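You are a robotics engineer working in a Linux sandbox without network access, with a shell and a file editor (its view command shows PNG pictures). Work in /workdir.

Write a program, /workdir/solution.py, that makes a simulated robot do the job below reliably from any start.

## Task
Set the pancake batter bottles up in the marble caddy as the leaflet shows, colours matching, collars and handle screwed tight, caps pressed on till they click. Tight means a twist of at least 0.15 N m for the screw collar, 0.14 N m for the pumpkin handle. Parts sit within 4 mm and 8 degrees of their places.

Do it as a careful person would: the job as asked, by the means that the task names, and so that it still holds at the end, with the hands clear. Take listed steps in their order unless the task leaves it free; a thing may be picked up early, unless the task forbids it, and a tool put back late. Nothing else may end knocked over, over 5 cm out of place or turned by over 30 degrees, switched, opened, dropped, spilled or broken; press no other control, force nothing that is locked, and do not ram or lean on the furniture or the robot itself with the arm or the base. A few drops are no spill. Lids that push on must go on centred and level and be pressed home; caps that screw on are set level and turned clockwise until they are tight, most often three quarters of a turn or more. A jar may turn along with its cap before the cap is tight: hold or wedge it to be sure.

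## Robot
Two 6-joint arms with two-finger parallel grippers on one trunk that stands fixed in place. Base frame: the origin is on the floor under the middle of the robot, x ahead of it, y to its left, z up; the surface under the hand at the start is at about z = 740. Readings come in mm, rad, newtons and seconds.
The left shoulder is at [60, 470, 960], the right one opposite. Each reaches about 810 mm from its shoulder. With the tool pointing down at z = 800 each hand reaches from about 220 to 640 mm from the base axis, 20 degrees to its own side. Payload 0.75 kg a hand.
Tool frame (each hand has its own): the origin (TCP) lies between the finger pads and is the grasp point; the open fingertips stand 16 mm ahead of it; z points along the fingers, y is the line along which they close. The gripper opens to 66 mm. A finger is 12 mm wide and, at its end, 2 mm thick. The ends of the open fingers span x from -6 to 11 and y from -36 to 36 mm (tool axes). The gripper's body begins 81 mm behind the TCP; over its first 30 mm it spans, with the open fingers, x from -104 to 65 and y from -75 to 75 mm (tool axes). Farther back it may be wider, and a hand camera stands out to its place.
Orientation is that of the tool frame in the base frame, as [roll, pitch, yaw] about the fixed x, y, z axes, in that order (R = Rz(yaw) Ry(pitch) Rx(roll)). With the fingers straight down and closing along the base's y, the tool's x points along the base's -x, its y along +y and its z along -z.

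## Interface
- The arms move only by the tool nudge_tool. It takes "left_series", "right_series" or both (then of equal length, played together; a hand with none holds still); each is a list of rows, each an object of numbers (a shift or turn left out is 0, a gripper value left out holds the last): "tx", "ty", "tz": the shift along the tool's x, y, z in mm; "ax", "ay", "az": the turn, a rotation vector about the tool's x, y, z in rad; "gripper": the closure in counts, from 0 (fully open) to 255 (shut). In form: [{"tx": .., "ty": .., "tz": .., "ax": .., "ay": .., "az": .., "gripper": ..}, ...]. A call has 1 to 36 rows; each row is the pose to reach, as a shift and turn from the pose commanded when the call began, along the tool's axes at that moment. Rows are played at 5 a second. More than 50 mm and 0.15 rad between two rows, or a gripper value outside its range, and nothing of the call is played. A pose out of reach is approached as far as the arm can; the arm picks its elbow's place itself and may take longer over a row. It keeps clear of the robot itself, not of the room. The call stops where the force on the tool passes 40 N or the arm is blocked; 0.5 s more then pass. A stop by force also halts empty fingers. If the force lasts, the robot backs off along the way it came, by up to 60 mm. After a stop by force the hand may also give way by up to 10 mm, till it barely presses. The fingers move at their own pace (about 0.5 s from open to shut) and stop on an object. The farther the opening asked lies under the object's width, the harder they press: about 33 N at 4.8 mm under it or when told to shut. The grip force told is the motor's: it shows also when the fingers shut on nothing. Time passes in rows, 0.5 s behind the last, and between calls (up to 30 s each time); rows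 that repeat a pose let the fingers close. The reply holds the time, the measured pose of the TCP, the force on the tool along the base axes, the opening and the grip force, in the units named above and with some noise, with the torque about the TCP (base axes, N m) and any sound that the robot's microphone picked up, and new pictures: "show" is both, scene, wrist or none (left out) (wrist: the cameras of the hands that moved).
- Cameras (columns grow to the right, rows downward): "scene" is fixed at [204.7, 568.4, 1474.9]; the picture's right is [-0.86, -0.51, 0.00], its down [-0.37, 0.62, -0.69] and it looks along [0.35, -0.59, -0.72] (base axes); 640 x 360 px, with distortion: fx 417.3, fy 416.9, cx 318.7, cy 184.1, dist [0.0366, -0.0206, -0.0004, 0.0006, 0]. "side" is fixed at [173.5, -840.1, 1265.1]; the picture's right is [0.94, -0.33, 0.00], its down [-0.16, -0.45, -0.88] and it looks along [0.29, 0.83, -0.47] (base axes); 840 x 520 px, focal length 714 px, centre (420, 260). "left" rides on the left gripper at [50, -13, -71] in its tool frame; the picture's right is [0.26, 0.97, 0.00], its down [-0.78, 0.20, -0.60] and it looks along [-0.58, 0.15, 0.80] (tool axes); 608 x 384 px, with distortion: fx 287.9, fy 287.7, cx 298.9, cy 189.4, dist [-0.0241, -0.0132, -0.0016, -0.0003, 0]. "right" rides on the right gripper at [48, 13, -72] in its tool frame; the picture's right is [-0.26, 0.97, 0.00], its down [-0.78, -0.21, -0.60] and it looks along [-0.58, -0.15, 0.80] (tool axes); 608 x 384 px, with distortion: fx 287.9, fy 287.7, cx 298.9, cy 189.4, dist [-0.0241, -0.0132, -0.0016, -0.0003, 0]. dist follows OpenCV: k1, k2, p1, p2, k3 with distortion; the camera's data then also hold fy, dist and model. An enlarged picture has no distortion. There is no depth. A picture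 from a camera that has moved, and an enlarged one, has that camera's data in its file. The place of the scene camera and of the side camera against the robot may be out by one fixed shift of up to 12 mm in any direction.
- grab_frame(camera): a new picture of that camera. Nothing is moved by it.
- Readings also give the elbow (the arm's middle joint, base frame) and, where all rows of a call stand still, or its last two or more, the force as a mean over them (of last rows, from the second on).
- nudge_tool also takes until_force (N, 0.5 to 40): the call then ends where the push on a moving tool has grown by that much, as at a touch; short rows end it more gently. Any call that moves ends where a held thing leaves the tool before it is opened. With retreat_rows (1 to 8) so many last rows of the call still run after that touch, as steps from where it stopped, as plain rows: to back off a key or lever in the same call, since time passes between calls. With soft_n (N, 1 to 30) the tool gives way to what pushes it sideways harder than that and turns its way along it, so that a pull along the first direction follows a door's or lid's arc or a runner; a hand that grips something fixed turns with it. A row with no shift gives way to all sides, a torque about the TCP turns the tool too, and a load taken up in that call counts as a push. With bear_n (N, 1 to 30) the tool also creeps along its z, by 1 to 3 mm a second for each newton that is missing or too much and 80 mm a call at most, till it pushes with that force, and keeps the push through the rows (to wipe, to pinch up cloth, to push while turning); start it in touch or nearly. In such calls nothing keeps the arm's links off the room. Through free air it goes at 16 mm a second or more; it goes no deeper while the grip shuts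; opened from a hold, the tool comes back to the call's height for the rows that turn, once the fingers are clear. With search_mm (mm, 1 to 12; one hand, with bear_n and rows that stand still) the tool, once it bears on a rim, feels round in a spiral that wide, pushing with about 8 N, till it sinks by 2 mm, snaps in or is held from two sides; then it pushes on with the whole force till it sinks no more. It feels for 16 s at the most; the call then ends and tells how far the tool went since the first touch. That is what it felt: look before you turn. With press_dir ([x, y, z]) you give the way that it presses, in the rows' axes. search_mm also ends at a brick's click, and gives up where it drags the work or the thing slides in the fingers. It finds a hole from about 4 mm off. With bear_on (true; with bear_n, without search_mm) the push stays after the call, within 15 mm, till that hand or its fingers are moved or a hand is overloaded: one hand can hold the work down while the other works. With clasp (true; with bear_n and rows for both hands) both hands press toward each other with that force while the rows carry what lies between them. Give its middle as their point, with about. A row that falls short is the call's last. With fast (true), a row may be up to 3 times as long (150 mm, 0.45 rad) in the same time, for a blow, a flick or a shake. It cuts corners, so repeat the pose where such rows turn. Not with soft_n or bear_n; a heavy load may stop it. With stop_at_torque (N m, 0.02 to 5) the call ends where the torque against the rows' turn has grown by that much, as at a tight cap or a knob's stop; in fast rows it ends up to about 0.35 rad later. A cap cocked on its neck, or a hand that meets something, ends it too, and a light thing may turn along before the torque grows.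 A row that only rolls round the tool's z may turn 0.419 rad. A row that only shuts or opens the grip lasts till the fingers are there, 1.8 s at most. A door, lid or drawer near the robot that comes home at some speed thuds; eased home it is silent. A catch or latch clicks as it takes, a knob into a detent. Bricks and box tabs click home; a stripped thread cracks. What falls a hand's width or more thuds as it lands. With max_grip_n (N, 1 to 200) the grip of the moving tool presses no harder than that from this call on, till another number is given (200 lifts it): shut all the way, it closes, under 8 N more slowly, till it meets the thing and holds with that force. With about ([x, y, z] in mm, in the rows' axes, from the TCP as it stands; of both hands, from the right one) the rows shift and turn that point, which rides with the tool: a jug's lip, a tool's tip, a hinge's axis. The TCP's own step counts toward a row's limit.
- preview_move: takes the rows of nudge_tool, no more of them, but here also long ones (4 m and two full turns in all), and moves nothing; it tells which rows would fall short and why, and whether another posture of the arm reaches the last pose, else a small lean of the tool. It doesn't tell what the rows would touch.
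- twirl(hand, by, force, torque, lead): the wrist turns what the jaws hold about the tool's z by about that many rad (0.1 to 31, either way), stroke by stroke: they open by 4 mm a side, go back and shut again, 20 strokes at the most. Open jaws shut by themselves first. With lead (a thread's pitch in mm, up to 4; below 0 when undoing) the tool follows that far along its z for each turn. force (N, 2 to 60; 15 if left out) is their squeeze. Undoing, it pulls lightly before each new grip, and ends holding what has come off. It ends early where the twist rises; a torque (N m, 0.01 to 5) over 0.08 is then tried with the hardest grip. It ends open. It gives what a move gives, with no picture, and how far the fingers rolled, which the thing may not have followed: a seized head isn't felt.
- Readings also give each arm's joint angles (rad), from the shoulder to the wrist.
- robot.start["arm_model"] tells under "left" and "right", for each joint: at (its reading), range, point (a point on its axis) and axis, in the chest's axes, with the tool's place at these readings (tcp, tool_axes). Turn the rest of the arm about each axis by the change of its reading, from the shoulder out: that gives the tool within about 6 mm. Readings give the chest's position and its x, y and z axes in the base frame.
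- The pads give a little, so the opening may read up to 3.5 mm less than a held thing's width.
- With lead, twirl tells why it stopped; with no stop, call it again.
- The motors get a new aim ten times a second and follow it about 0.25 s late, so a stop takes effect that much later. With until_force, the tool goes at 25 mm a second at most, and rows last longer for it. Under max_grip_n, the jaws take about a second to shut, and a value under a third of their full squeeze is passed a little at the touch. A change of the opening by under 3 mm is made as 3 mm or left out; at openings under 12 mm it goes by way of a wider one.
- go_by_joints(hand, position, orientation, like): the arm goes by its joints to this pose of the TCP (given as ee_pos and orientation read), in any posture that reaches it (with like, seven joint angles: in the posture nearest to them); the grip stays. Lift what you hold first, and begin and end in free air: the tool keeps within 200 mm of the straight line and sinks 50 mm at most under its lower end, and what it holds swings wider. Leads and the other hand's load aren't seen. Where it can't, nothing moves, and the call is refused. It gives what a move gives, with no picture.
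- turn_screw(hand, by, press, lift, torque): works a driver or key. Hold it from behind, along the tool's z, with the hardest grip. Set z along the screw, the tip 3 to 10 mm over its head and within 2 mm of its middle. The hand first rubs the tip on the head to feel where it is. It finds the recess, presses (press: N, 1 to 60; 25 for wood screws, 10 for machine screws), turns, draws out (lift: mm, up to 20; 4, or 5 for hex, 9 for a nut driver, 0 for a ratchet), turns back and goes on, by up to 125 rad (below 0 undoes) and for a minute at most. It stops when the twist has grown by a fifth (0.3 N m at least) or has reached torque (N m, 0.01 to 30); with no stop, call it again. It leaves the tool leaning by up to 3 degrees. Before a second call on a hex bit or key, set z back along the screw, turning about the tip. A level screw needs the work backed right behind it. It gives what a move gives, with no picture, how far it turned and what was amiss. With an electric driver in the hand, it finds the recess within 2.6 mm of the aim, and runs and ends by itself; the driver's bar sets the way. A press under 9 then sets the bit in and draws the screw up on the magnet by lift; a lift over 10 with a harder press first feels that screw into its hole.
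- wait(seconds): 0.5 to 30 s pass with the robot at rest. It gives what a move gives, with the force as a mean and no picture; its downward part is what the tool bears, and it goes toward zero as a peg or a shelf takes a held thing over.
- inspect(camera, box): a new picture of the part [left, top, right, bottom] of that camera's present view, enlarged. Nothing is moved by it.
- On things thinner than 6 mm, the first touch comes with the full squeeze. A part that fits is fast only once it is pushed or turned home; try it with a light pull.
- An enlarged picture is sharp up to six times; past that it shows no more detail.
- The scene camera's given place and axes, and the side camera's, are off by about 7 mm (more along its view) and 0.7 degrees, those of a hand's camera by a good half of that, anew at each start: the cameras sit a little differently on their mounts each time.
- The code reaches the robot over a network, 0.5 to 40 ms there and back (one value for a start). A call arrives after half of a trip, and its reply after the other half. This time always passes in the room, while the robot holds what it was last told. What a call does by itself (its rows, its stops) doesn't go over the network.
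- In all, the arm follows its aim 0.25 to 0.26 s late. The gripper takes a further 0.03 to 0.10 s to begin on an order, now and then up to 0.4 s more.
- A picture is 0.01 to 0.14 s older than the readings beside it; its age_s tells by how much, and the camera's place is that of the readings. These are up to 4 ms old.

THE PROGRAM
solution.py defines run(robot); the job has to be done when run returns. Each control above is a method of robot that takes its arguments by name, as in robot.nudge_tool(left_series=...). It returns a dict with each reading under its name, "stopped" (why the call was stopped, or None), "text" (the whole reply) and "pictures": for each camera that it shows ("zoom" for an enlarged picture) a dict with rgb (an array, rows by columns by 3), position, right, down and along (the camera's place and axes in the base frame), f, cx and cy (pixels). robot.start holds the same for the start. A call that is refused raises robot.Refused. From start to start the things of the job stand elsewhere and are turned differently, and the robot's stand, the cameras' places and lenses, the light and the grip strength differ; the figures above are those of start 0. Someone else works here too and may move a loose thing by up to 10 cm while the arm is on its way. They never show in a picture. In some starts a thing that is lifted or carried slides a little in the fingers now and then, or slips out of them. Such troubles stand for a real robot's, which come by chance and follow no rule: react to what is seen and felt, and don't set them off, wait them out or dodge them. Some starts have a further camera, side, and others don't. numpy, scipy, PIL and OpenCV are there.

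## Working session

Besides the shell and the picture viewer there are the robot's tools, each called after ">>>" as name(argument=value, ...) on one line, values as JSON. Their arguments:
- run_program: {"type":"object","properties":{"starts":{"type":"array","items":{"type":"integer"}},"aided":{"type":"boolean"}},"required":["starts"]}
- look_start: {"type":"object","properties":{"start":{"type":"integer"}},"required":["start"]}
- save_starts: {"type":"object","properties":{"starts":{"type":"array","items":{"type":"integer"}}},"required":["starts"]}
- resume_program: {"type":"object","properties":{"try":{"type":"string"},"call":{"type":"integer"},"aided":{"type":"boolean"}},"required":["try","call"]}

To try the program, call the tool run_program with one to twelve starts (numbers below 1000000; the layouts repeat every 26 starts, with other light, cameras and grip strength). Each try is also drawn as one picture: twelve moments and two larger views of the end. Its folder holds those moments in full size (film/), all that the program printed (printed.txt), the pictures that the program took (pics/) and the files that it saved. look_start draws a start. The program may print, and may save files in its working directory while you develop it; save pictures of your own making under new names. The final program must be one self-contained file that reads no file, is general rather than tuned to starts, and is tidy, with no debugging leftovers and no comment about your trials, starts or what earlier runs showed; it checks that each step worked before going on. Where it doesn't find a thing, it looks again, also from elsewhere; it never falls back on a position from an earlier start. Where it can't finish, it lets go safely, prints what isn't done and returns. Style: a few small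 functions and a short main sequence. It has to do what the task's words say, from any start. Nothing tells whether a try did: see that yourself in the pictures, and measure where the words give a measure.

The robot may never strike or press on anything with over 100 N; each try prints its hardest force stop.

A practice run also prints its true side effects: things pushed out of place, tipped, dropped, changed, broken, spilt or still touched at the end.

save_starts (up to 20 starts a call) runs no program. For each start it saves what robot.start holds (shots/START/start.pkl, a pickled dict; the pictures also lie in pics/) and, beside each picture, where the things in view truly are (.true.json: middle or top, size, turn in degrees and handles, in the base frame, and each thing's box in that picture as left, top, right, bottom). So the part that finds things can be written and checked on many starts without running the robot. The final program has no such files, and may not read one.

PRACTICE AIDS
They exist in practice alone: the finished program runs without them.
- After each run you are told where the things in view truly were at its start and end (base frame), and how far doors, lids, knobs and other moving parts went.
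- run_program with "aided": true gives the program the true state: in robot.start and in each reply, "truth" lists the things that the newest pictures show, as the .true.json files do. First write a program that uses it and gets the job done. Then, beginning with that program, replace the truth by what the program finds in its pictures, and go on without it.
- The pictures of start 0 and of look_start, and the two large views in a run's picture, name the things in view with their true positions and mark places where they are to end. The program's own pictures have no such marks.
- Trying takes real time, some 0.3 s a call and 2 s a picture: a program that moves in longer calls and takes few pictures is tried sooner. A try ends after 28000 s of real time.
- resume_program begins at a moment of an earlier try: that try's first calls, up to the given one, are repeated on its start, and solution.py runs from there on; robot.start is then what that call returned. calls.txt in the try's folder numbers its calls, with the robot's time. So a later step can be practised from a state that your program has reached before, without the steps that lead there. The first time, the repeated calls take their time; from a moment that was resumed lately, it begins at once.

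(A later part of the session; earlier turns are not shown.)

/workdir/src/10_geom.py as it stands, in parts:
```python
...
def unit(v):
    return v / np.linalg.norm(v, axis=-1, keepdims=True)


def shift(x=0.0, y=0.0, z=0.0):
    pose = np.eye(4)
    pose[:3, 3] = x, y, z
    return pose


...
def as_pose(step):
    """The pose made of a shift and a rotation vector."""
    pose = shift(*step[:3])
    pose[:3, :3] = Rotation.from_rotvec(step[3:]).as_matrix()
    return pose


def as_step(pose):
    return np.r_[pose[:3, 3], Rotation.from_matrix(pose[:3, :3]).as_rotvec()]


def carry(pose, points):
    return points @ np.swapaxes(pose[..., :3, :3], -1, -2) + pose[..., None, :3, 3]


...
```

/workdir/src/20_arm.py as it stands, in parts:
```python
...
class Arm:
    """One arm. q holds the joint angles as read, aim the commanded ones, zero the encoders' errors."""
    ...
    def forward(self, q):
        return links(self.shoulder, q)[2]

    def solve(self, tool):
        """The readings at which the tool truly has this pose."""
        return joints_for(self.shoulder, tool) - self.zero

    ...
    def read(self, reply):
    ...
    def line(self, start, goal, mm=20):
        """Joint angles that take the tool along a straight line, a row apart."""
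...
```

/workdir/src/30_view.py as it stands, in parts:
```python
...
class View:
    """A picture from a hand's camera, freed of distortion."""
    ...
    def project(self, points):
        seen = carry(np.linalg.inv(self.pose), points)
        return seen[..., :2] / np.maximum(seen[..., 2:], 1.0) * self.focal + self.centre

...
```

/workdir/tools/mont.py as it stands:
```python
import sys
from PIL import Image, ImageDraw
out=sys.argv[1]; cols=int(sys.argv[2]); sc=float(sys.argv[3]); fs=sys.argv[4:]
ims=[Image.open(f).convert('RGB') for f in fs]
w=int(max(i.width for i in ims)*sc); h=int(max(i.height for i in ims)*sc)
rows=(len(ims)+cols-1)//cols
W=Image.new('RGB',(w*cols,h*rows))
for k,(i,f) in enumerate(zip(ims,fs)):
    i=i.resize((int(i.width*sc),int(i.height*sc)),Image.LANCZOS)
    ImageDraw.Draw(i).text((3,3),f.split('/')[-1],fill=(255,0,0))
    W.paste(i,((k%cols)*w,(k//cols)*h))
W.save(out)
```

View /workdir/tmp/m.png

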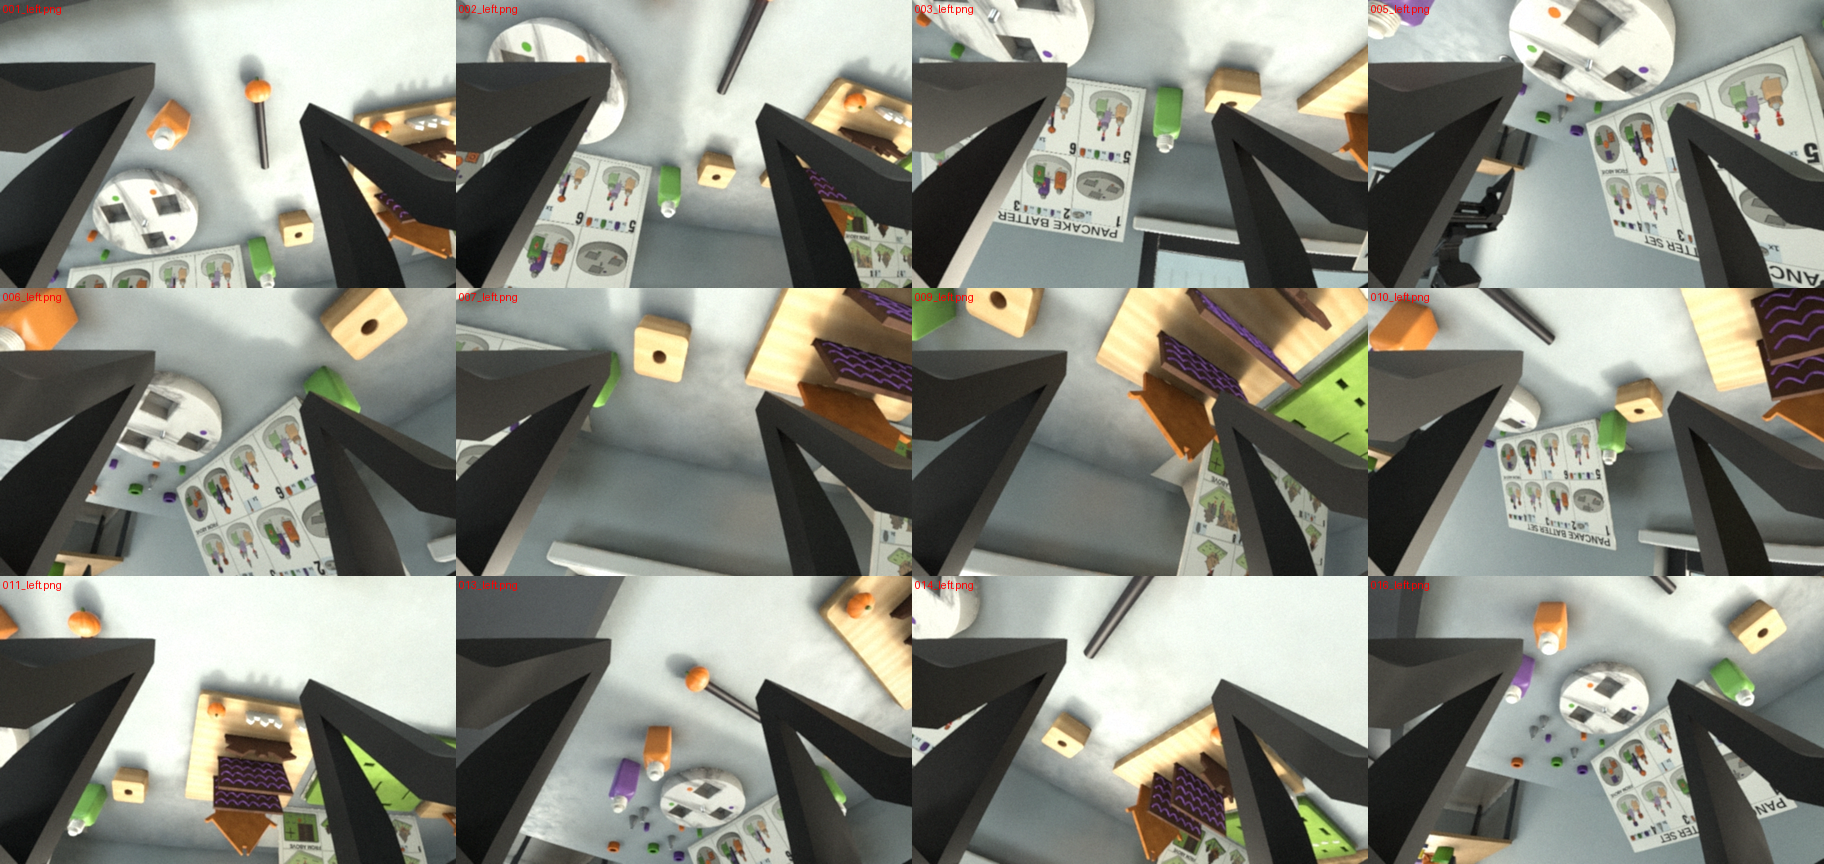

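View /workdir/tmp/m2.png

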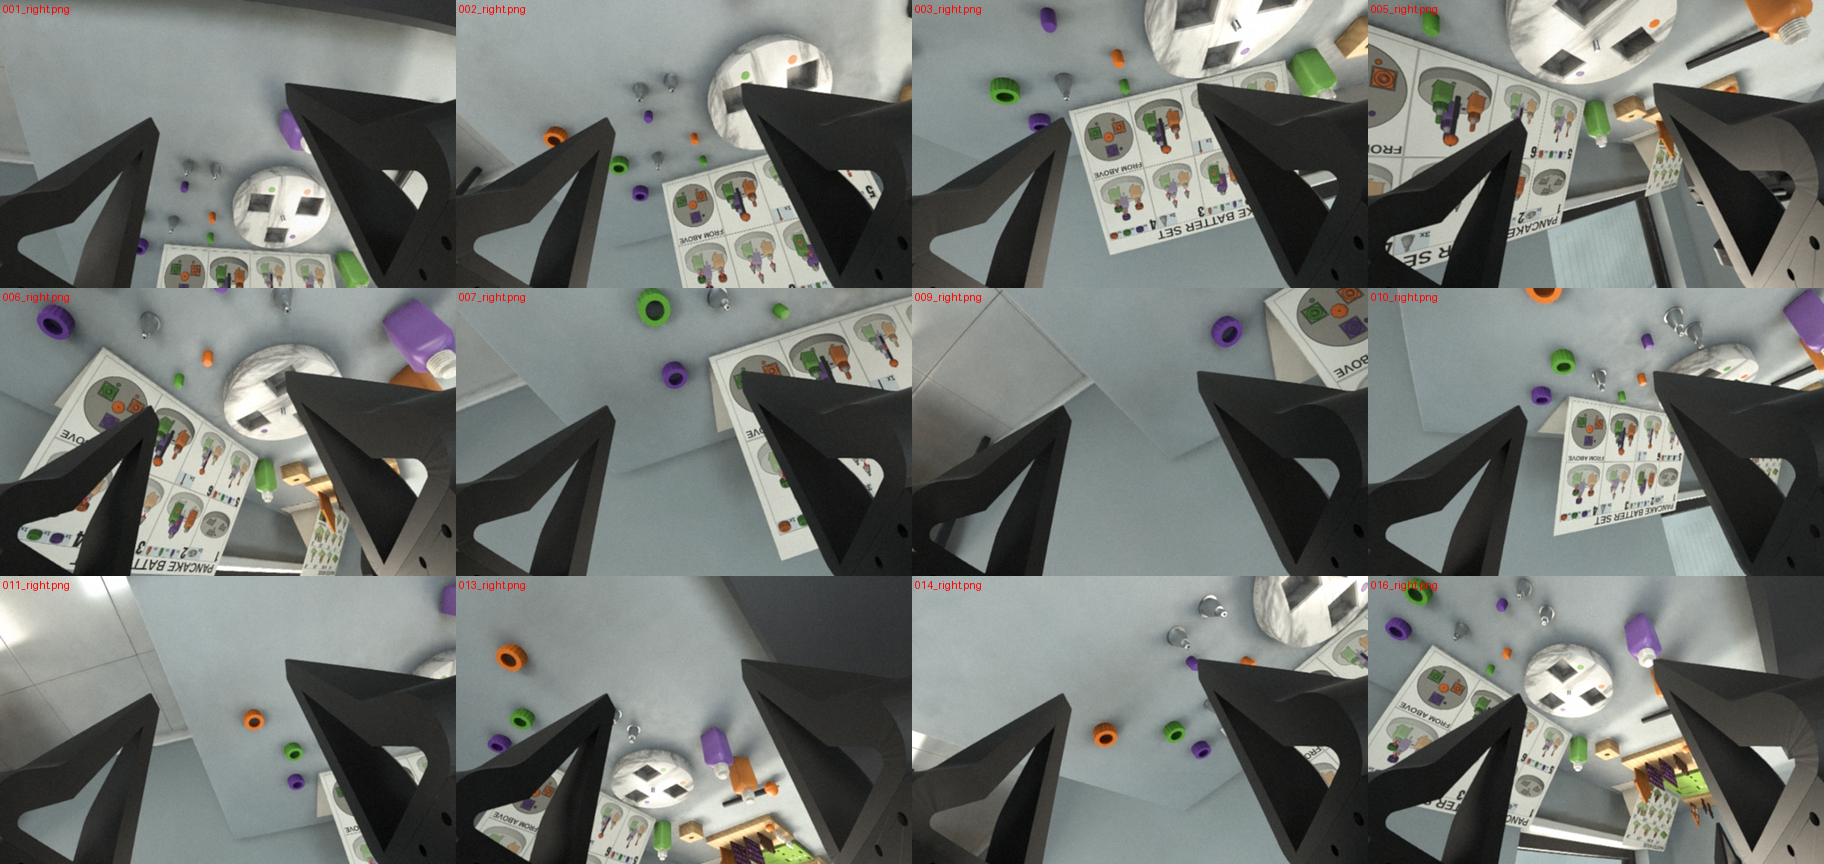

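```bash
cd /workdir && cat tools/ba.py && cat tools/kfit.py | head -70 && python3 tools/mont.py tmp/m.png 4 0.75 runs/010_start[0123]/pics/*_zoom.png
```

```text
import sys; sys.path.insert(0,'src')
from x_base import *
from scipy.optimize import least_squares
from scipy.sparse import lil_matrix
start,log=pickle.load(open(sys.argv[1]+'/log.pkl','rb'))
V=[l for l in log if isinstance(l,tuple)]
def camR(p): 
    U,_,Vt=np.linalg.svd(np.array([p['right'],p['down'],p['along']]).T); return U@Vt
masks={}
for h in('right','left'):
    m=np.max([cv2.cvtColor(r['pictures'][h]['rgb'],cv2.COLOR_RGB2GRAY) for hh,_,_,r in V if hh==h],0)<95
    masks[h]=(255*~(cv2.dilate(m.astype(np.uint8),np.ones((11,11)))>0)).astype(np.uint8)
sift=cv2.SIFT_create(contrastThreshold=0.02); F=[]
for h,_,_,r in V:
    p=r['pictures'][h]; g=cv2.cvtColor(p['rgb'],cv2.COLOR_RGB2GRAY)
    k,d=sift.detectAndCompute(g,masks[h]); u=np.array([x.pt for x in k])+0.25
    K=np.array([[p['f'],0,p['cx']],[0,p['fy'],p['cy']],[0,0,1]])
    n=cv2.undistortPoints(u[:,None],K,p['dist'])[:,0]; n=np.c_[n,np.ones(len(n))]
    d=np.sqrt(d/d.sum(1,keepdims=True))
    F.append((n,d,camR(p),p['position']))
par={}
def find(a):
    while par.setdefault(a,a)!=a: a=par[a]
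    return a
for i in range(len(F)):
  for j in range(i):
    if np.dot(F[i][2][:,2],F[j][2][:,2])<0.75: continue
    S=F[i][1]@F[j][1].T; b=S.argmax(1); s=np.sort(S,1); ok=(np.sqrt(2-2*s[:,-1])<0.75*np.sqrt(2-2*s[:,-2]))&(S.argmax(0)[b]==np.arange(len(b)))
    a=np.where(ok)[0]; b=b[ok]
    if len(a)<20: continue
    E,m=cv2.findEssentialMat(F[i][0][a,:2],F[j][0][b,:2],np.eye(3),cv2.RANSAC,0.999,1/288)
    if m is None or m.sum()<18: continue
    for x,y in zip(a[m[:,0]>0],b[m[:,0]>0]): par[find((i,x))]=find((j,y))
T={}
for a in list(par): T.setdefault(find(a),[]).append(a)
T=[t for t in T.values() if len(t)>=3 and len(set(i for i,_ in t))==len(t)]
def tri(t,Rs,Ps):
    A=np.zeros((3,3));b=np.zeros(3)
    for i,k in t:
        d=Rs[i]@F[i][0][k]; d/=np.linalg.norm(d); M=np.eye(3)-np.outer(d,d); A+=M; b+=M@Ps[i]
    return np.linalg.solve(A+1e-7*np.eye(3),b),np.linalg.eigvalsh(A)[0]
Rs=[f[2] for f in F]; Ps=[f[3].copy() for f in F]
T=[t for t in T if tri(t,Rs,Ps)[1]>0.02]
X=np.array([tri(t,Rs,Ps)[0] for t in T]); print(len(T),'tracks')
ci=np.array([i for t in T for i,k in t]); pi=np.array([j for j,t in enumerate(T) for _ in t]); ob=np.array([F[i][0][k][:2] for t in T for i,k in t])
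Rs=np.array(Rs);Ps=np.array(Ps);R0=Rs.copy();P0=Ps.copy();N=len(F)
def skew(v): 
    M=np.zeros(v.shape[:-1]+(3,3)); M[...,0,1]=-v[...,2];M[...,0,2]=v[...,1];M[...,1,2]=-v[...,0]; return M-np.swapaxes(M,-1,-2)
for it in range(60):
    D=X[pi]-Ps[ci]; Xc=np.einsum('nji,nj->ni',Rs[ci],D); z=np.maximum(Xc[:,2],20); r=(Xc[:,:2]/z[:,None]-ob)*288
    Jp=np.zeros((len(z),2,3)); Jp[:,0,0]=Jp[:,1,1]=288/z; Jp[:,:,2]=-288*Xc[:,:2]/z[:,None]**2
    JX=Jp@np.swapaxes(Rs[ci],1,2); Jc=np.concatenate([JX@skew(D),-JX],2)
    sc=max(0.5,20*0.85**it); e=np.linalg.norm(r,axis=1); w=1/(1+(e/sc)**2)/(0.6*sc)**2*(Xc[:,2]>20)
    Hxx=np.zeros((len(X),3,3)); np.add.at(Hxx,pi,w[:,None,None]*np.swapaxes(JX,1,2)@JX); Hxx+=1e-5*np.eye(3)
    gx=np.zeros((len(X),3)); np.add.at(gx,pi,w[:,None]*np.einsum('nij,ni->nj',JX,r))
    Hcx=np.zeros((N,len(X),6,3)); Hcx[ci,pi]=w[:,None,None]*np.swapaxes(Jc,1,2)@JX; Hcx=Hcx.transpose(1,0,2,3).reshape(len(X),N*6,3)
    Hc=np.zeros((N,6,6)); np.add.at(Hc,ci,w[:,None,None]*np.swapaxes(Jc,1,2)@Jc); gc=np.zeros((N,6)); np.add.at(gc,ci,w[:,None]*np.einsum('nij,ni->nj',Jc,r))
    pw=np.r_[[1/.06**2]*3,[1/8**2]*3]; dev=np.c_[Ro.from_matrix(Rs@np.swapaxes(R0,1,2)).as_rotvec(),Ps-P0]
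    import scipy.linalg as sl
    H=sl.block_diag(*(Hc+np.diag(pw))); g=(gc+pw*dev).ravel(); Hi=np.linalg.inv(Hxx); Y=Hcx@Hi
    H-=np.einsum('pai,pbi->ab',Y,Hcx,optimize=True); g=g-np.einsum('pai,pi->a',Y,gx)
    dc=-np.linalg.solve(H,g); X-=np.einsum('pij,pj->pi',Hi,gx+np.einsum('pai,a->pi',Hcx,dc)); dc=dc.reshape(N,6)
    Rs=Ro.from_rotvec(dc[:,:3]).as_matrix()@Rs; Ps+=dc[:,3:]
print('med err',np.median(e),(e<1).mean())
cnt=np.bincount(ci[e<1],minlength=N)
pickle.dump((Rs,Ps,cnt,X,Hc),open(sys.argv[1]+'/ba.pkl','wb'))
if len(sys.argv)>2:
  for i,(h,cp,cR,r) in enumerate(V): print(h[0],cnt[i],np.degrees(dev[i,:3]).round(1),dev[i,3:].round(1),np.round(r[h+'_joint angles'],2)[[0,1,3,4,5,6]])
import sys; sys.path.insert(0,'src')
from x_base import *
from scipy.optimize import least_squares
def rz(a): c,s=np.cos(a),np.sin(a); return np.array([[c,-s,0],[s,c,0],[0,0,1]])
def ry(a): c,s=np.cos(a),np.sin(a); return np.array([[c,0,s],[0,1,0],[-s,0,c]])
def fk(h,q,full=False):
    R0=rz(q[0]); R1=R0@ry(q[1]); e=SH[h]+R1@[60,0,300.]; R2=R1@ry(q[2]); w=e+R2@[0,0,300.]; R3=R2@rz(q[3]); R=R3@ry(q[4])@rz(q[5]); p=w+R[:,2]*199.7
    if full: return p,R,[SH[h],SH[h],e,w,w,w],[R0[:,2],R0[:,1],R0[:,1],R2[:,2],R3[:,1],R[:,2]]
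    return p,R
def grav(h,q):
    p,R,O,A=fk(h,q,True); m=[((O[1]+O[2])/2,0.8,1),((O[2]+O[3])/2,0.75,2),(O[3]+R[:,2]*90-R[:,0]*12,0.75,5)]
    return np.array([sum(np.cross(c-O[j],[0,0,-9.81e-3*k])@A[j] for c,k,l in m if j<=l) for j in range(6)])
def qread(h,r):
    q=np.array(r[h+'_joint angles'])[[0,1,3,4,5,6]]
    return q*([1,1,1,1,1,1] if h=='right' else [-1,1,1,-1,1,-1])
def camR(p): 
    U,_,Vt=np.linalg.svd(np.array([p['right'],p['down'],p['along']]).T); return U@Vt
if __name__=='__main__':
  for D in sys.argv[1:]:
    start,log=pickle.load(open(D+'/log.pkl','rb')); V=[l for l in log if isinstance(l,tuple)]
    Rs,Ps,cnt,X,Hc=pickle.load(open(D+'/ba.pkl','rb'))
    Q=[];M=[];res0=[]
    for h,_,_,r in V:
        p=np.array(r[h+'_ee_pos']); R=Ro.from_euler('xyz',r[h+'_orientation']).as_matrix(); q0=qread(h,r)
        def f(q):
            a,b=fk(h,q); return np.r_[(a-p)/.1,Ro.from_matrix(b@R.T).as_rotvec()/.001,(q-q0)/.003]
        q=least_squares(f,q0).x; Q.append(q); res0.append(q-q0); a,b=fk(h,q); pic=r['pictures'][h]
        M.append(np.r_[b.T@(pic['position']-a),Ro.from_matrix(b.T@camR(pic)).as_rotvec()])
    M=np.array(M); hs=np.array([v[0]=='left' for v in V]).astype(int)
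    print(D,'q-qread',np.mean(res0,0)*1e3,np.std(res0,0)*1e3,'mount sd',M[hs==0].std(0)*[1,1,1,57,57,57],M[hs==0].mean(0),M[hs==1].mean(0))
    Mm=[M[hs==k].mean(0) for k in (0,1)]; G=np.array([grav(v[0],q) for v,q in zip(V,Q)])
    dq=np.sign(np.diff(np.r_[[Q[0]],Q],axis=0))
    for mode in (0,1,2):
        def res(x,raw=False):
            o=[]; g=x[48:]
            for i,v in enumerate(V):
                k=hs[i]; y=x[24*k:24*k+24]
                p,R=fk(v[0],Q[i]+y[:6]+(mode>0)*y[12:18]*G[i]+(mode>1)*y[18:24]*dq[i]); c=p+R@(Mm[k][:3]+y[6:9]); Rc=R@Ro.from_rotvec(y[9:12]).as_matrix()@Ro.from_rotvec(Mm[k][3:]).as_matrix()
                Rg=Ro.from_rotvec(g[:3]).as_matrix(); c0=np.array([450,0,900]); c2=c0+g[3:6]+(1+g[6])*Rg@(Ps[i]-c0)
                o.append(np.r_[(c2-c),np.degrees(Ro.from_matrix(Rg@Rs[i]@Rc.T).as_rotvec())])
            o=np.array(o)
            if raw: return o
            pr=np.r_[[.06]*6,[3]*3,[.008]*3,[.02]*6,[.01]*6]
            return np.r_[(o/[.5,.5,.5,.08,.08,.08]).ravel(),x[:48]/np.r_[pr,pr],g/[.05,.05,.05,20,20,20,.1]]
        s=least_squares(res,np.zeros(55),loss='soft_l1',x_scale='jac'); o=res(s.x,True)
        print(' mode',mode,'rms',np.sqrt((o**2).mean(0)),'gauge',np.degrees(s.x[48:51]),s.x[51:54],s.x[54].round(4))
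        for k in(0,1):
            y=s.x[24*k:24*k+24]; print('   off',np.degrees(y[:6]),'mnt',y[6:9],np.degrees(y[9:12]),*(['comp',np.degrees(y[12:18])] if mode else []),*(['bl',np.degrees(y[18:])] if mode>1 else []))
```

View /workdir/tmp/m.png

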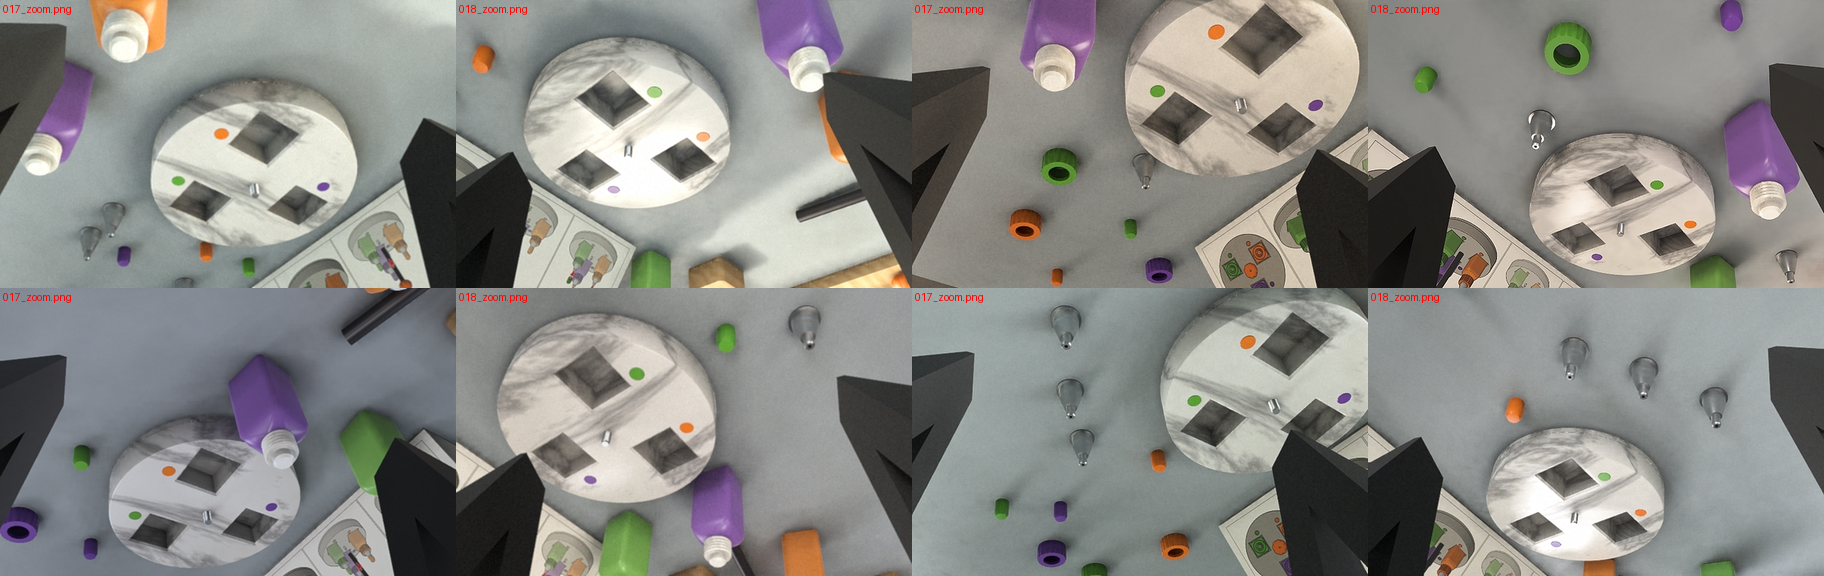

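```bash
cd /workdir && cat > src/40_calib.py <<'EOF'
# ---------------------------------------------------------------- calibration

def features(view):
    grey = cv2.cvtColor(view.rgb, cv2.COLOR_RGB2GRAY)
    keys, words = cv2.SIFT_create(1200, contrastThreshold=0.02).detectAndCompute(grey, view.clear.astype(np.uint8))
    if len(keys) < 20:
        return None
    return view.rays(np.array([key.pt for key in keys]) - 0.25), np.sqrt(words / words.sum(1, keepdims=True))


def matches(first, second):
    """The rays in which two views see the same spots."""
    likeness = first[1] @ second[1].T
    best, gap = likeness.argmax(1), 1 - np.partition(likeness, -2, axis=1)[:, -2:]
    sure = (gap[:, 1] < 0.6 * gap[:, 0]) & (likeness.argmax(0)[best] == np.arange(len(best)))
    return np.stack([first[0][sure], second[0][best[sure]]], 1)


def calibrate(arms, views):
    """Finds the encoders' and the camera mounts' errors that make the views agree."""
    found = [(i, spots) for i, spots in enumerate(map(features, views)) if spots]
    pairs = [((i, j), matches(a, b)) for (i, a), (j, b) in itertools.combinations(found, 2)]
    pairs = [(pair, rays) for pair, rays in pairs if len(rays) >= 12]
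    index = np.concatenate([np.tile(pair, (len(rays), 1)) for pair, rays in pairs])
    rays = np.concatenate([rays for _, rays in pairs])
    spread = np.tile(np.repeat([0.02, 0.05, 3.0, 0.008], 3), 2)

    def sights(x):
        for arm, errors in zip(arms, (x * spread).reshape(2, 12)):
            arm.zero, arm.mount = errors[:6], as_pose(errors[6:])
        poses = np.array([view.pose for view in views])[index]
        return poses[..., :3, 3], np.einsum("nvij,nvj->nvi", poses[..., :3, :3], rays)

    def misses(x):
        places, ways = sights(x)
        normals = np.cross(unit(places[:, :1] - places[:, 1:]), ways)
        return np.einsum("ni,ni->n", normals[:, 0], ways[:, 1]) / np.linalg.norm(normals, axis=(1, 2)) * views[0].focal[0]

    x = np.zeros(24)
    for scale in np.geomspace(20, 0.3, 24):
        miss = misses(x)
        slopes = np.array([misses(x + 1e-3 * e) - miss for e in np.eye(24)]) / 1e-3
        weight = 0.1 / (scale ** 2 + miss ** 2)
        x = x - np.linalg.solve(slopes * weight @ slopes.T + np.eye(24), slopes @ (weight * miss) + x)
    return misses(x), index


EOF
cat > tools/lib.py <<'EOF'
import pickle,sys,glob,time,os
exec(''.join(open(f).read() for f in sorted(glob.glob('/workdir/src/[1-9]*.py'))))
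np.set_printoptions(precision=2, suppress=True, linewidth=170)
class R: pass
def load(d):
    start,log,z=pickle.load(open(d+'/log.pkl','rb')); r=R(); r.start=start
    arms=[Arm(r,'left'),Arm(r,'right')]; views=[]
    for rep in [start]+log:
        for a in arms: a.read(rep); views.append(View(a,rep['pictures'][a.name]))
    zs=[View(a,p) for a,p in zip(arms,z)]
    truth={}
    for rep in [start]+log:
        for t in rep['truth']: truth[(t['name'],tuple(t['centre']))]=t
    return arms,views,zs,list(truth.values())
EOF
cat > tmp/t1.py <<'EOF'
exec(open('tools/lib.py').read())
for s in range(8):
    arms,views,zs,truth=load(f'runs/010_start{s}')
    for a in arms:
        m=np.max([cv2.cvtColor(v.rgb,cv2.COLOR_RGB2GRAY) for v in views if v.arm is a],0)<100
        m=~(cv2.dilate(m.astype(np.uint8),np.ones((11,11)))>0)
        for v in views:
            if v.arm is a: v.clear=m
        if s<4: cv2.imwrite(f'tmp/mask{s}{a.name}.png',m*255)
    t=time.time(); m,idx=calibrate(arms,views); good=np.abs(m)<1
    cross=(idx[:,0]+idx[:,1])%2==1
    print(s,round(time.time()-t,1),len(m),good.mean().round(2),'cross',(good&cross).sum(),'LL',(good&~cross&(idx[:,0]%2==0)).sum(),np.median(np.abs(m[good])).round(2))
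    for a in arms: st=as_step(a.mount); print('   ',np.degrees(a.zero),st[:3],np.degrees(st[3:]))
    pickle.dump([(a.zero,a.mount) for a in arms],open(f'runs/010_start{s}/cal.pkl','wb'))
EOF
python3 tmp/t1.py; python3 tools/mont.py tmp/m.png 4 0.5 tmp/mask*.png
```

```text
0 2.5 11656 0.55 cross 1988 LL 1848 0.19
    [ 0.74 -0.25  0.4   0.32  1.38 -1.23] [-9.48  0.12  1.59] [ 0.23 -0.11 -0.03]
    [-0.3  -0.13  0.02  3.41 -1.83  2.38] [ 2.93  3.13 -5.05] [-0.19 -0.06  0.06]
1 2.6 9801 0.58 cross 1675 LL 2803 0.18
    [-0.12 -0.34 -0.31 -0.76 -0.25 -2.46] [-0.19 -2.11 -1.17] [-0.08 -0.05 -0.06]
    [ 0.29 -0.25  0.14 -1.8   0.79  0.43] [-0.1  -1.74 -0.85] [ 0.21 -0.29  0.01]
2 2.4 8983 0.58 cross 1179 LL 1394 0.19
    [-1.24 -0.15  0.38  4.43  2.01 -0.02] [ 1.17 -0.33 -0.14] [-0.28 -0.29 -0.  ]
    [ 0.22 -0.27  0.25  0.26  1.57  0.53] [ 5.89  1.54 -3.11] [-0.19  0.03  0.01]
3 2.4 9363 0.57 cross 1555 LL 2512 0.18
    [-0.27  0.36 -0.01  1.31 -0.46  0.92] [ 2.18  1.04 -4.61] [-0.22 -0.2   0.02]
    [ 0.38  0.45 -0.08 -0.41 -0.99  0.35] [-2.67 -0.77  2.46] [-0.34  0.29  0.01]
4 2.6 11007 0.55 cross 1884 LL 2245 0.18
    [-1.88  0.22  0.01  4.01 -0.65 -3.66] [-0.32 -0.93 -2.17] [-0.27 -0.   -0.09]
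    [-1.04  0.07  0.19  1.87  1.46  0.92] [ 0.64 -2.11  1.87] [ 0.21 -0.17  0.02]
5 2.3 9169 0.56 cross 1476 LL 2361 0.19
    [-1.73 -0.03  0.16  2.71 -0.87 -2.06] [ 4.7  -3.25 -8.17] [-0.1   0.27 -0.05]
    [-0.45 -0.04  0.07 -0.38  2.58  0.44] [-2.25 -0.26  5.83] [-0.1  -0.11  0.01]
6 2.8 12023 0.57 cross 2143 LL 2800 0.17
    [ 0.18 -0.14 -0.1  -2.75 -2.95 -3.74] [-2.6   4.95  2.1 ] [-0.33  0.27 -0.1 ]
    [-1.84 -0.19 -0.19  2.8   0.76 -0.19] [ 0.07 -1.74  1.95] [-0.13  0.63 -0.  ]
7 2.3 9246 0.6 cross 1659 LL 2370 0.22
    [-1.38  0.08 -0.47  2.75 -1.68 -0.9 ] [-2.53  3.48  4.91] [ 0.03  0.26 -0.02]
    [ 0.43  0.05 -0.23 -1.92 -0.58  2.06] [-3.77 -0.12  2.01] [-0.07  0.35  0.05][ WARN:0@0.195] global loadsave.cpp:1063 imwrite_ Unsupported depth image for selected encoder is fallbacked to CV_8U.
```

```bash
cd /workdir && cat > tmp/t2.py <<'EOF'
exec(open('tools/lib.py').read())
FING=np.array([[-3,0,16],[7,0,16],[-3,2,16],[7,2,16],[31,0,-50],[31,20,-50],[-25,0,-50],[-25,20,-50]],float)
ims=[]
for s in range(4):
    arms,views,zs,truth=load(f'runs/010_start{s}')
    for a,(z,m) in zip(arms,pickle.load(open(f'runs/010_start{s}/cal.pkl','rb'))): a.zero,a.mount=z,m
    for v in zs:
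        im=(255*(v.rgb/255.)**0.6).astype(np.uint8)
        for sg in(1,-1):
            P=(FING+[0,33,0])*[1,sg,1]; u=v.project(carry(v.tool,P))
            for i,j in[(0,1),(0,6),(1,4),(1,3),(3,5),(0,2),(2,7)]: cv2.line(im,tuple((u[i]*16).astype(int)),tuple((u[j]*16).astype(int)),(255,0,0),1,cv2.LINE_AA,4)
        ims.append(im)
W=np.vstack([np.hstack(ims[i:i+2]) for i in(0,2,4)]); cv2.imwrite('tmp/m.png',W[...,::-1])
EOF
python3 tmp/t2.py
```

```text
(no output)
```

View /workdir/tmp/m.png

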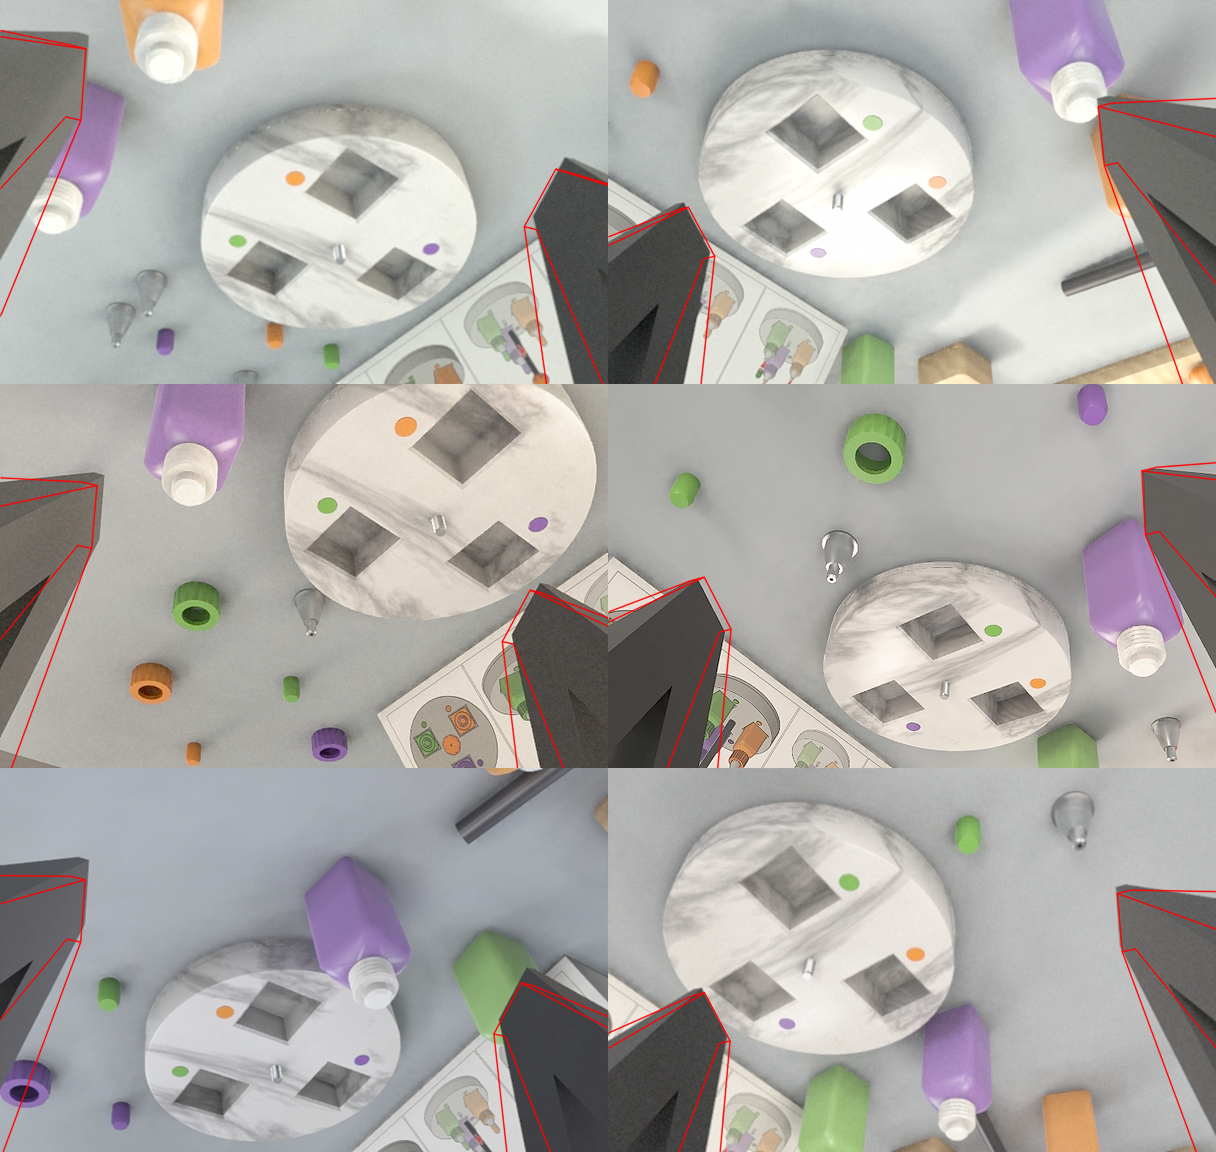

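```bash
cd /workdir && cat > tmp/t3.py <<'EOF'
exec(open('tools/lib.py').read())
start,log,z=pickle.load(open('runs/010_start0/log.pkl','rb'))
np.set_printoptions(precision=3)
for h in('left','right'):
    m=start['arm_model'][h]
    for k,v in m.items(): print(h,k,np.array(v).tolist())
arms,views,zs,truth=load('runs/010_start0')
for a in arms:
    o=[]
    for rep in log:
        a.read(rep); c=np.delete(np.array(rep[a.name+'_joint angles']),2)*[-a.side,1,1,-a.side,1,-a.side]
        told=shift(*rep[a.name+'_ee_pos']); told[:3,:3]=Rotation.from_euler('xyz',rep[a.name+'_orientation']).as_matrix()
        o.append(as_step(np.linalg.inv(a.forward(c))@told)*[1,1,1,1e3,1e3,1e3])
    print(a.name,np.mean(o,0),np.std(o,0)); print(np.array([v.on_tool[:3,3] for v in views if v.arm is a]).mean(0),np.array([v.on_tool[:3,3] for v in views if v.arm is a]).std(0))
for s in range(8):
    arms,views,zs,truth=load(f'runs/010_start{s}')
    print([ (a.eye[:3,3].round(1),(m@a.eye)[:3,3].round(1)) for a,(z,m) in zip(arms,pickle.load(open(f'runs/010_start{s}/cal.pkl','rb')))])
EOF
python3 tmp/t3.py
```

```text
left at [1.05994, 0.31922, 0.0, 1.15262, 0.00087, 1.69087, 1.05505]
left range [[-3.05433, 3.05433], [-1.81514, 1.22173], [0.0, 0.0], [0.03491, 3.10669], [-3.05433, 3.05433], [-1.8326, 2.19911], [-3.05433, 3.05433]]
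left point [[60.0, 470.0, -48.0], [60.0, 470.0, 0.0], [60.0, 470.0, 0.0], [133.7, 338.5, 266.1], [231.0, 164.9, 285.9], [279.6, 78.1, 295.7], [278.5, 80.0, 191.0]]
left axis [[0.0, 0.0, -1.0], [0.8724, 0.4889, 0.0], [0.0, 0.0, 0.0], [0.8724, 0.4889, 0.0], [-0.4865, 0.8681, -0.0987], [0.8724, 0.4888, -0.0009], [0.0112, -0.0181, 0.9998]]
left slides [False, False, False, False, False, False, False]
left tcp [277.5, 81.7, 96.0]
left tool_axes [[-0.9999, 0.0042, 0.0104], [0.0044, 0.9998, 0.0181], [-0.0104, 0.0181, -0.9998]]
right at [0.62849, 0.2913, 0.0, 1.44339, -0.00052, 1.42716, 0.62308]
right range [[-3.05433, 3.05433], [-1.81514, 1.22173], [0.0, 0.0], [0.03491, 3.10669], [-3.05433, 3.05433], [-1.8326, 2.19911], [-3.05433, 3.05433]]
right point [[60.0, -470.0, -48.1], [60.0, -470.0, 0.0], [60.0, -470.0, 0.0], [175.8, -385.8, 270.3], [335.5, -269.8, 237.6], [415.3, -211.8, 221.3], [413.6, -213.1, 116.6]]
right axis [[0.0, 0.0, 1.0], [-0.5879, 0.8089, 0.0], [0.0, 0.0, 0.0], [-0.5879, 0.8089, 0.0], [0.7981, 0.58, -0.1632], [-0.588, 0.8089, -0.0004], [-0.0162, -0.0123, -0.9998]]
right slides [False, False, False, False, False, False, False]
right tcp [412.1, -214.3, 21.6]
right tool_axes [[-0.9999, -0.0046, 0.0155], [-0.0047, 0.9999, -0.0122], [-0.0154, -0.0123, -0.9998]]
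left [ 0.315  0.055  0.025  0.051 -0.776 -1.041] [0.311 0.525 0.322 0.896 1.12  0.928]
[ 49.953 -13.164 -71.229] [0.154 0.203 0.126]
right [ 0.277  0.061 -0.035  0.524 -0.895  0.521] [0.307 0.387 0.378 0.968 1.447 1.011]
[ 48.154  12.819 -72.882] [0.172 0.172 0.148]
[(array([ 49.6, -13. , -71.3]), array([ 40.3, -12.7, -69.7])), (array([ 48.4,  12.9, -73.1]), array([ 51.4,  15.9, -78.1]))]
[(array([ 48.3, -12.6, -72. ]), array([ 48.2, -14.8, -73.1])), (array([ 48.3,  12.6, -73.2]), array([ 48.6,  11.2, -73.8]))]
[(array([ 48. , -12.5, -72.1]), array([ 49.6, -13.2, -71.9])), (array([ 48.2,  12.5, -73.2]), array([ 54. ,  13.8, -76.4]))]
[(array([ 48.8, -12.7, -72. ]), array([ 51.2, -11.9, -76.4])), (array([ 48. ,  13.1, -73. ]), array([ 44.9,  11.9, -70.8]))]
[(array([ 48.2, -12.5, -72.4]), array([ 47.9, -13.9, -74.5])), (array([ 48.4,  12.6, -73.1]), array([ 49.2,  10.8, -71.1]))]
[(array([ 48.3, -12.7, -72. ]), array([ 52.7, -16.1, -80.4])), (array([ 48.3,  12.2, -72.9]), array([ 46.2,  11.9, -67. ]))]
[(array([ 48.3, -12.9, -72.5]), array([ 45.3,  -8.5, -70.6])), (array([ 48.7,  12.6, -73. ]), array([ 48. ,  10.7, -71.6]))]
[(array([ 48.5, -12.7, -72.3]), array([ 45.7,  -9.2, -67.6])), (array([ 48.1,  12.6, -72.8]), array([ 43.9,  12.4, -71.1]))]
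```

```bash
cd /workdir && cat > tmp/t4.py <<'EOF'
exec(open('tools/lib.py').read())
# top view of the caddy, rectified on its top plane
out=[]
for s in (0,1,3,5):
    arms,views,zs,truth=load(f'runs/010_start{s}')
    for a,(z,m) in zip(arms,pickle.load(open(f'runs/010_start{s}/cal.pkl','rb'))): a.zero,a.mount=z,m
    c=[t for t in truth if t['name']=='marble caddy'][0]; print(c)
    g=np.arange(-110,110,.4)+.2; X,Y=np.meshgrid(g,g); P=np.stack([X+c['centre'][0],Y+c['centre'][1],0*X+775],-1)
    for v in zs:
        u=v.project(P).astype(np.float32); im=cv2.remap(v.rgb,u[...,0],u[...,1],cv2.INTER_CUBIC)
        for k in range(-100,101,20):
            p=int((k+110)/.4); im[p,::4]=(255,0,0); im[::4,p]=(255,0,0)
        out.append(im)
cv2.imwrite('tmp/m.png',np.vstack([np.hstack(out[:3]),np.hstack(out[3:6])])[...,::-1])
EOF
python3 tmp/t4.py
```

```text
{'name': 'marble caddy', 'centre': [540.0, -10.0, 765.0], 'size': [200.0, 200.0, 50.0], 'yaw': -90.0, 'tilt': 0, 'foot_top_z': [740.0, 790.0]}
{'name': 'marble caddy', 'centre': [540.0, 90.0, 765.0], 'size': [200.0, 200.0, 50.0], 'yaw': -90.0, 'tilt': 0, 'foot_top_z': [740.0, 790.0]}
{'name': 'marble caddy', 'centre': [590.0, 90.0, 765.0], 'size': [200.0, 200.0, 50.0], 'yaw': -90.0, 'tilt': 0, 'foot_top_z': [740.0, 790.0]}
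{'name': 'marble caddy', 'centre': [540.0, 90.0, 765.0], 'size': [200.0, 200.0, 50.0], 'yaw': -90.0, 'tilt': 0, 'foot_top_z': [740.0, 790.0]}
```

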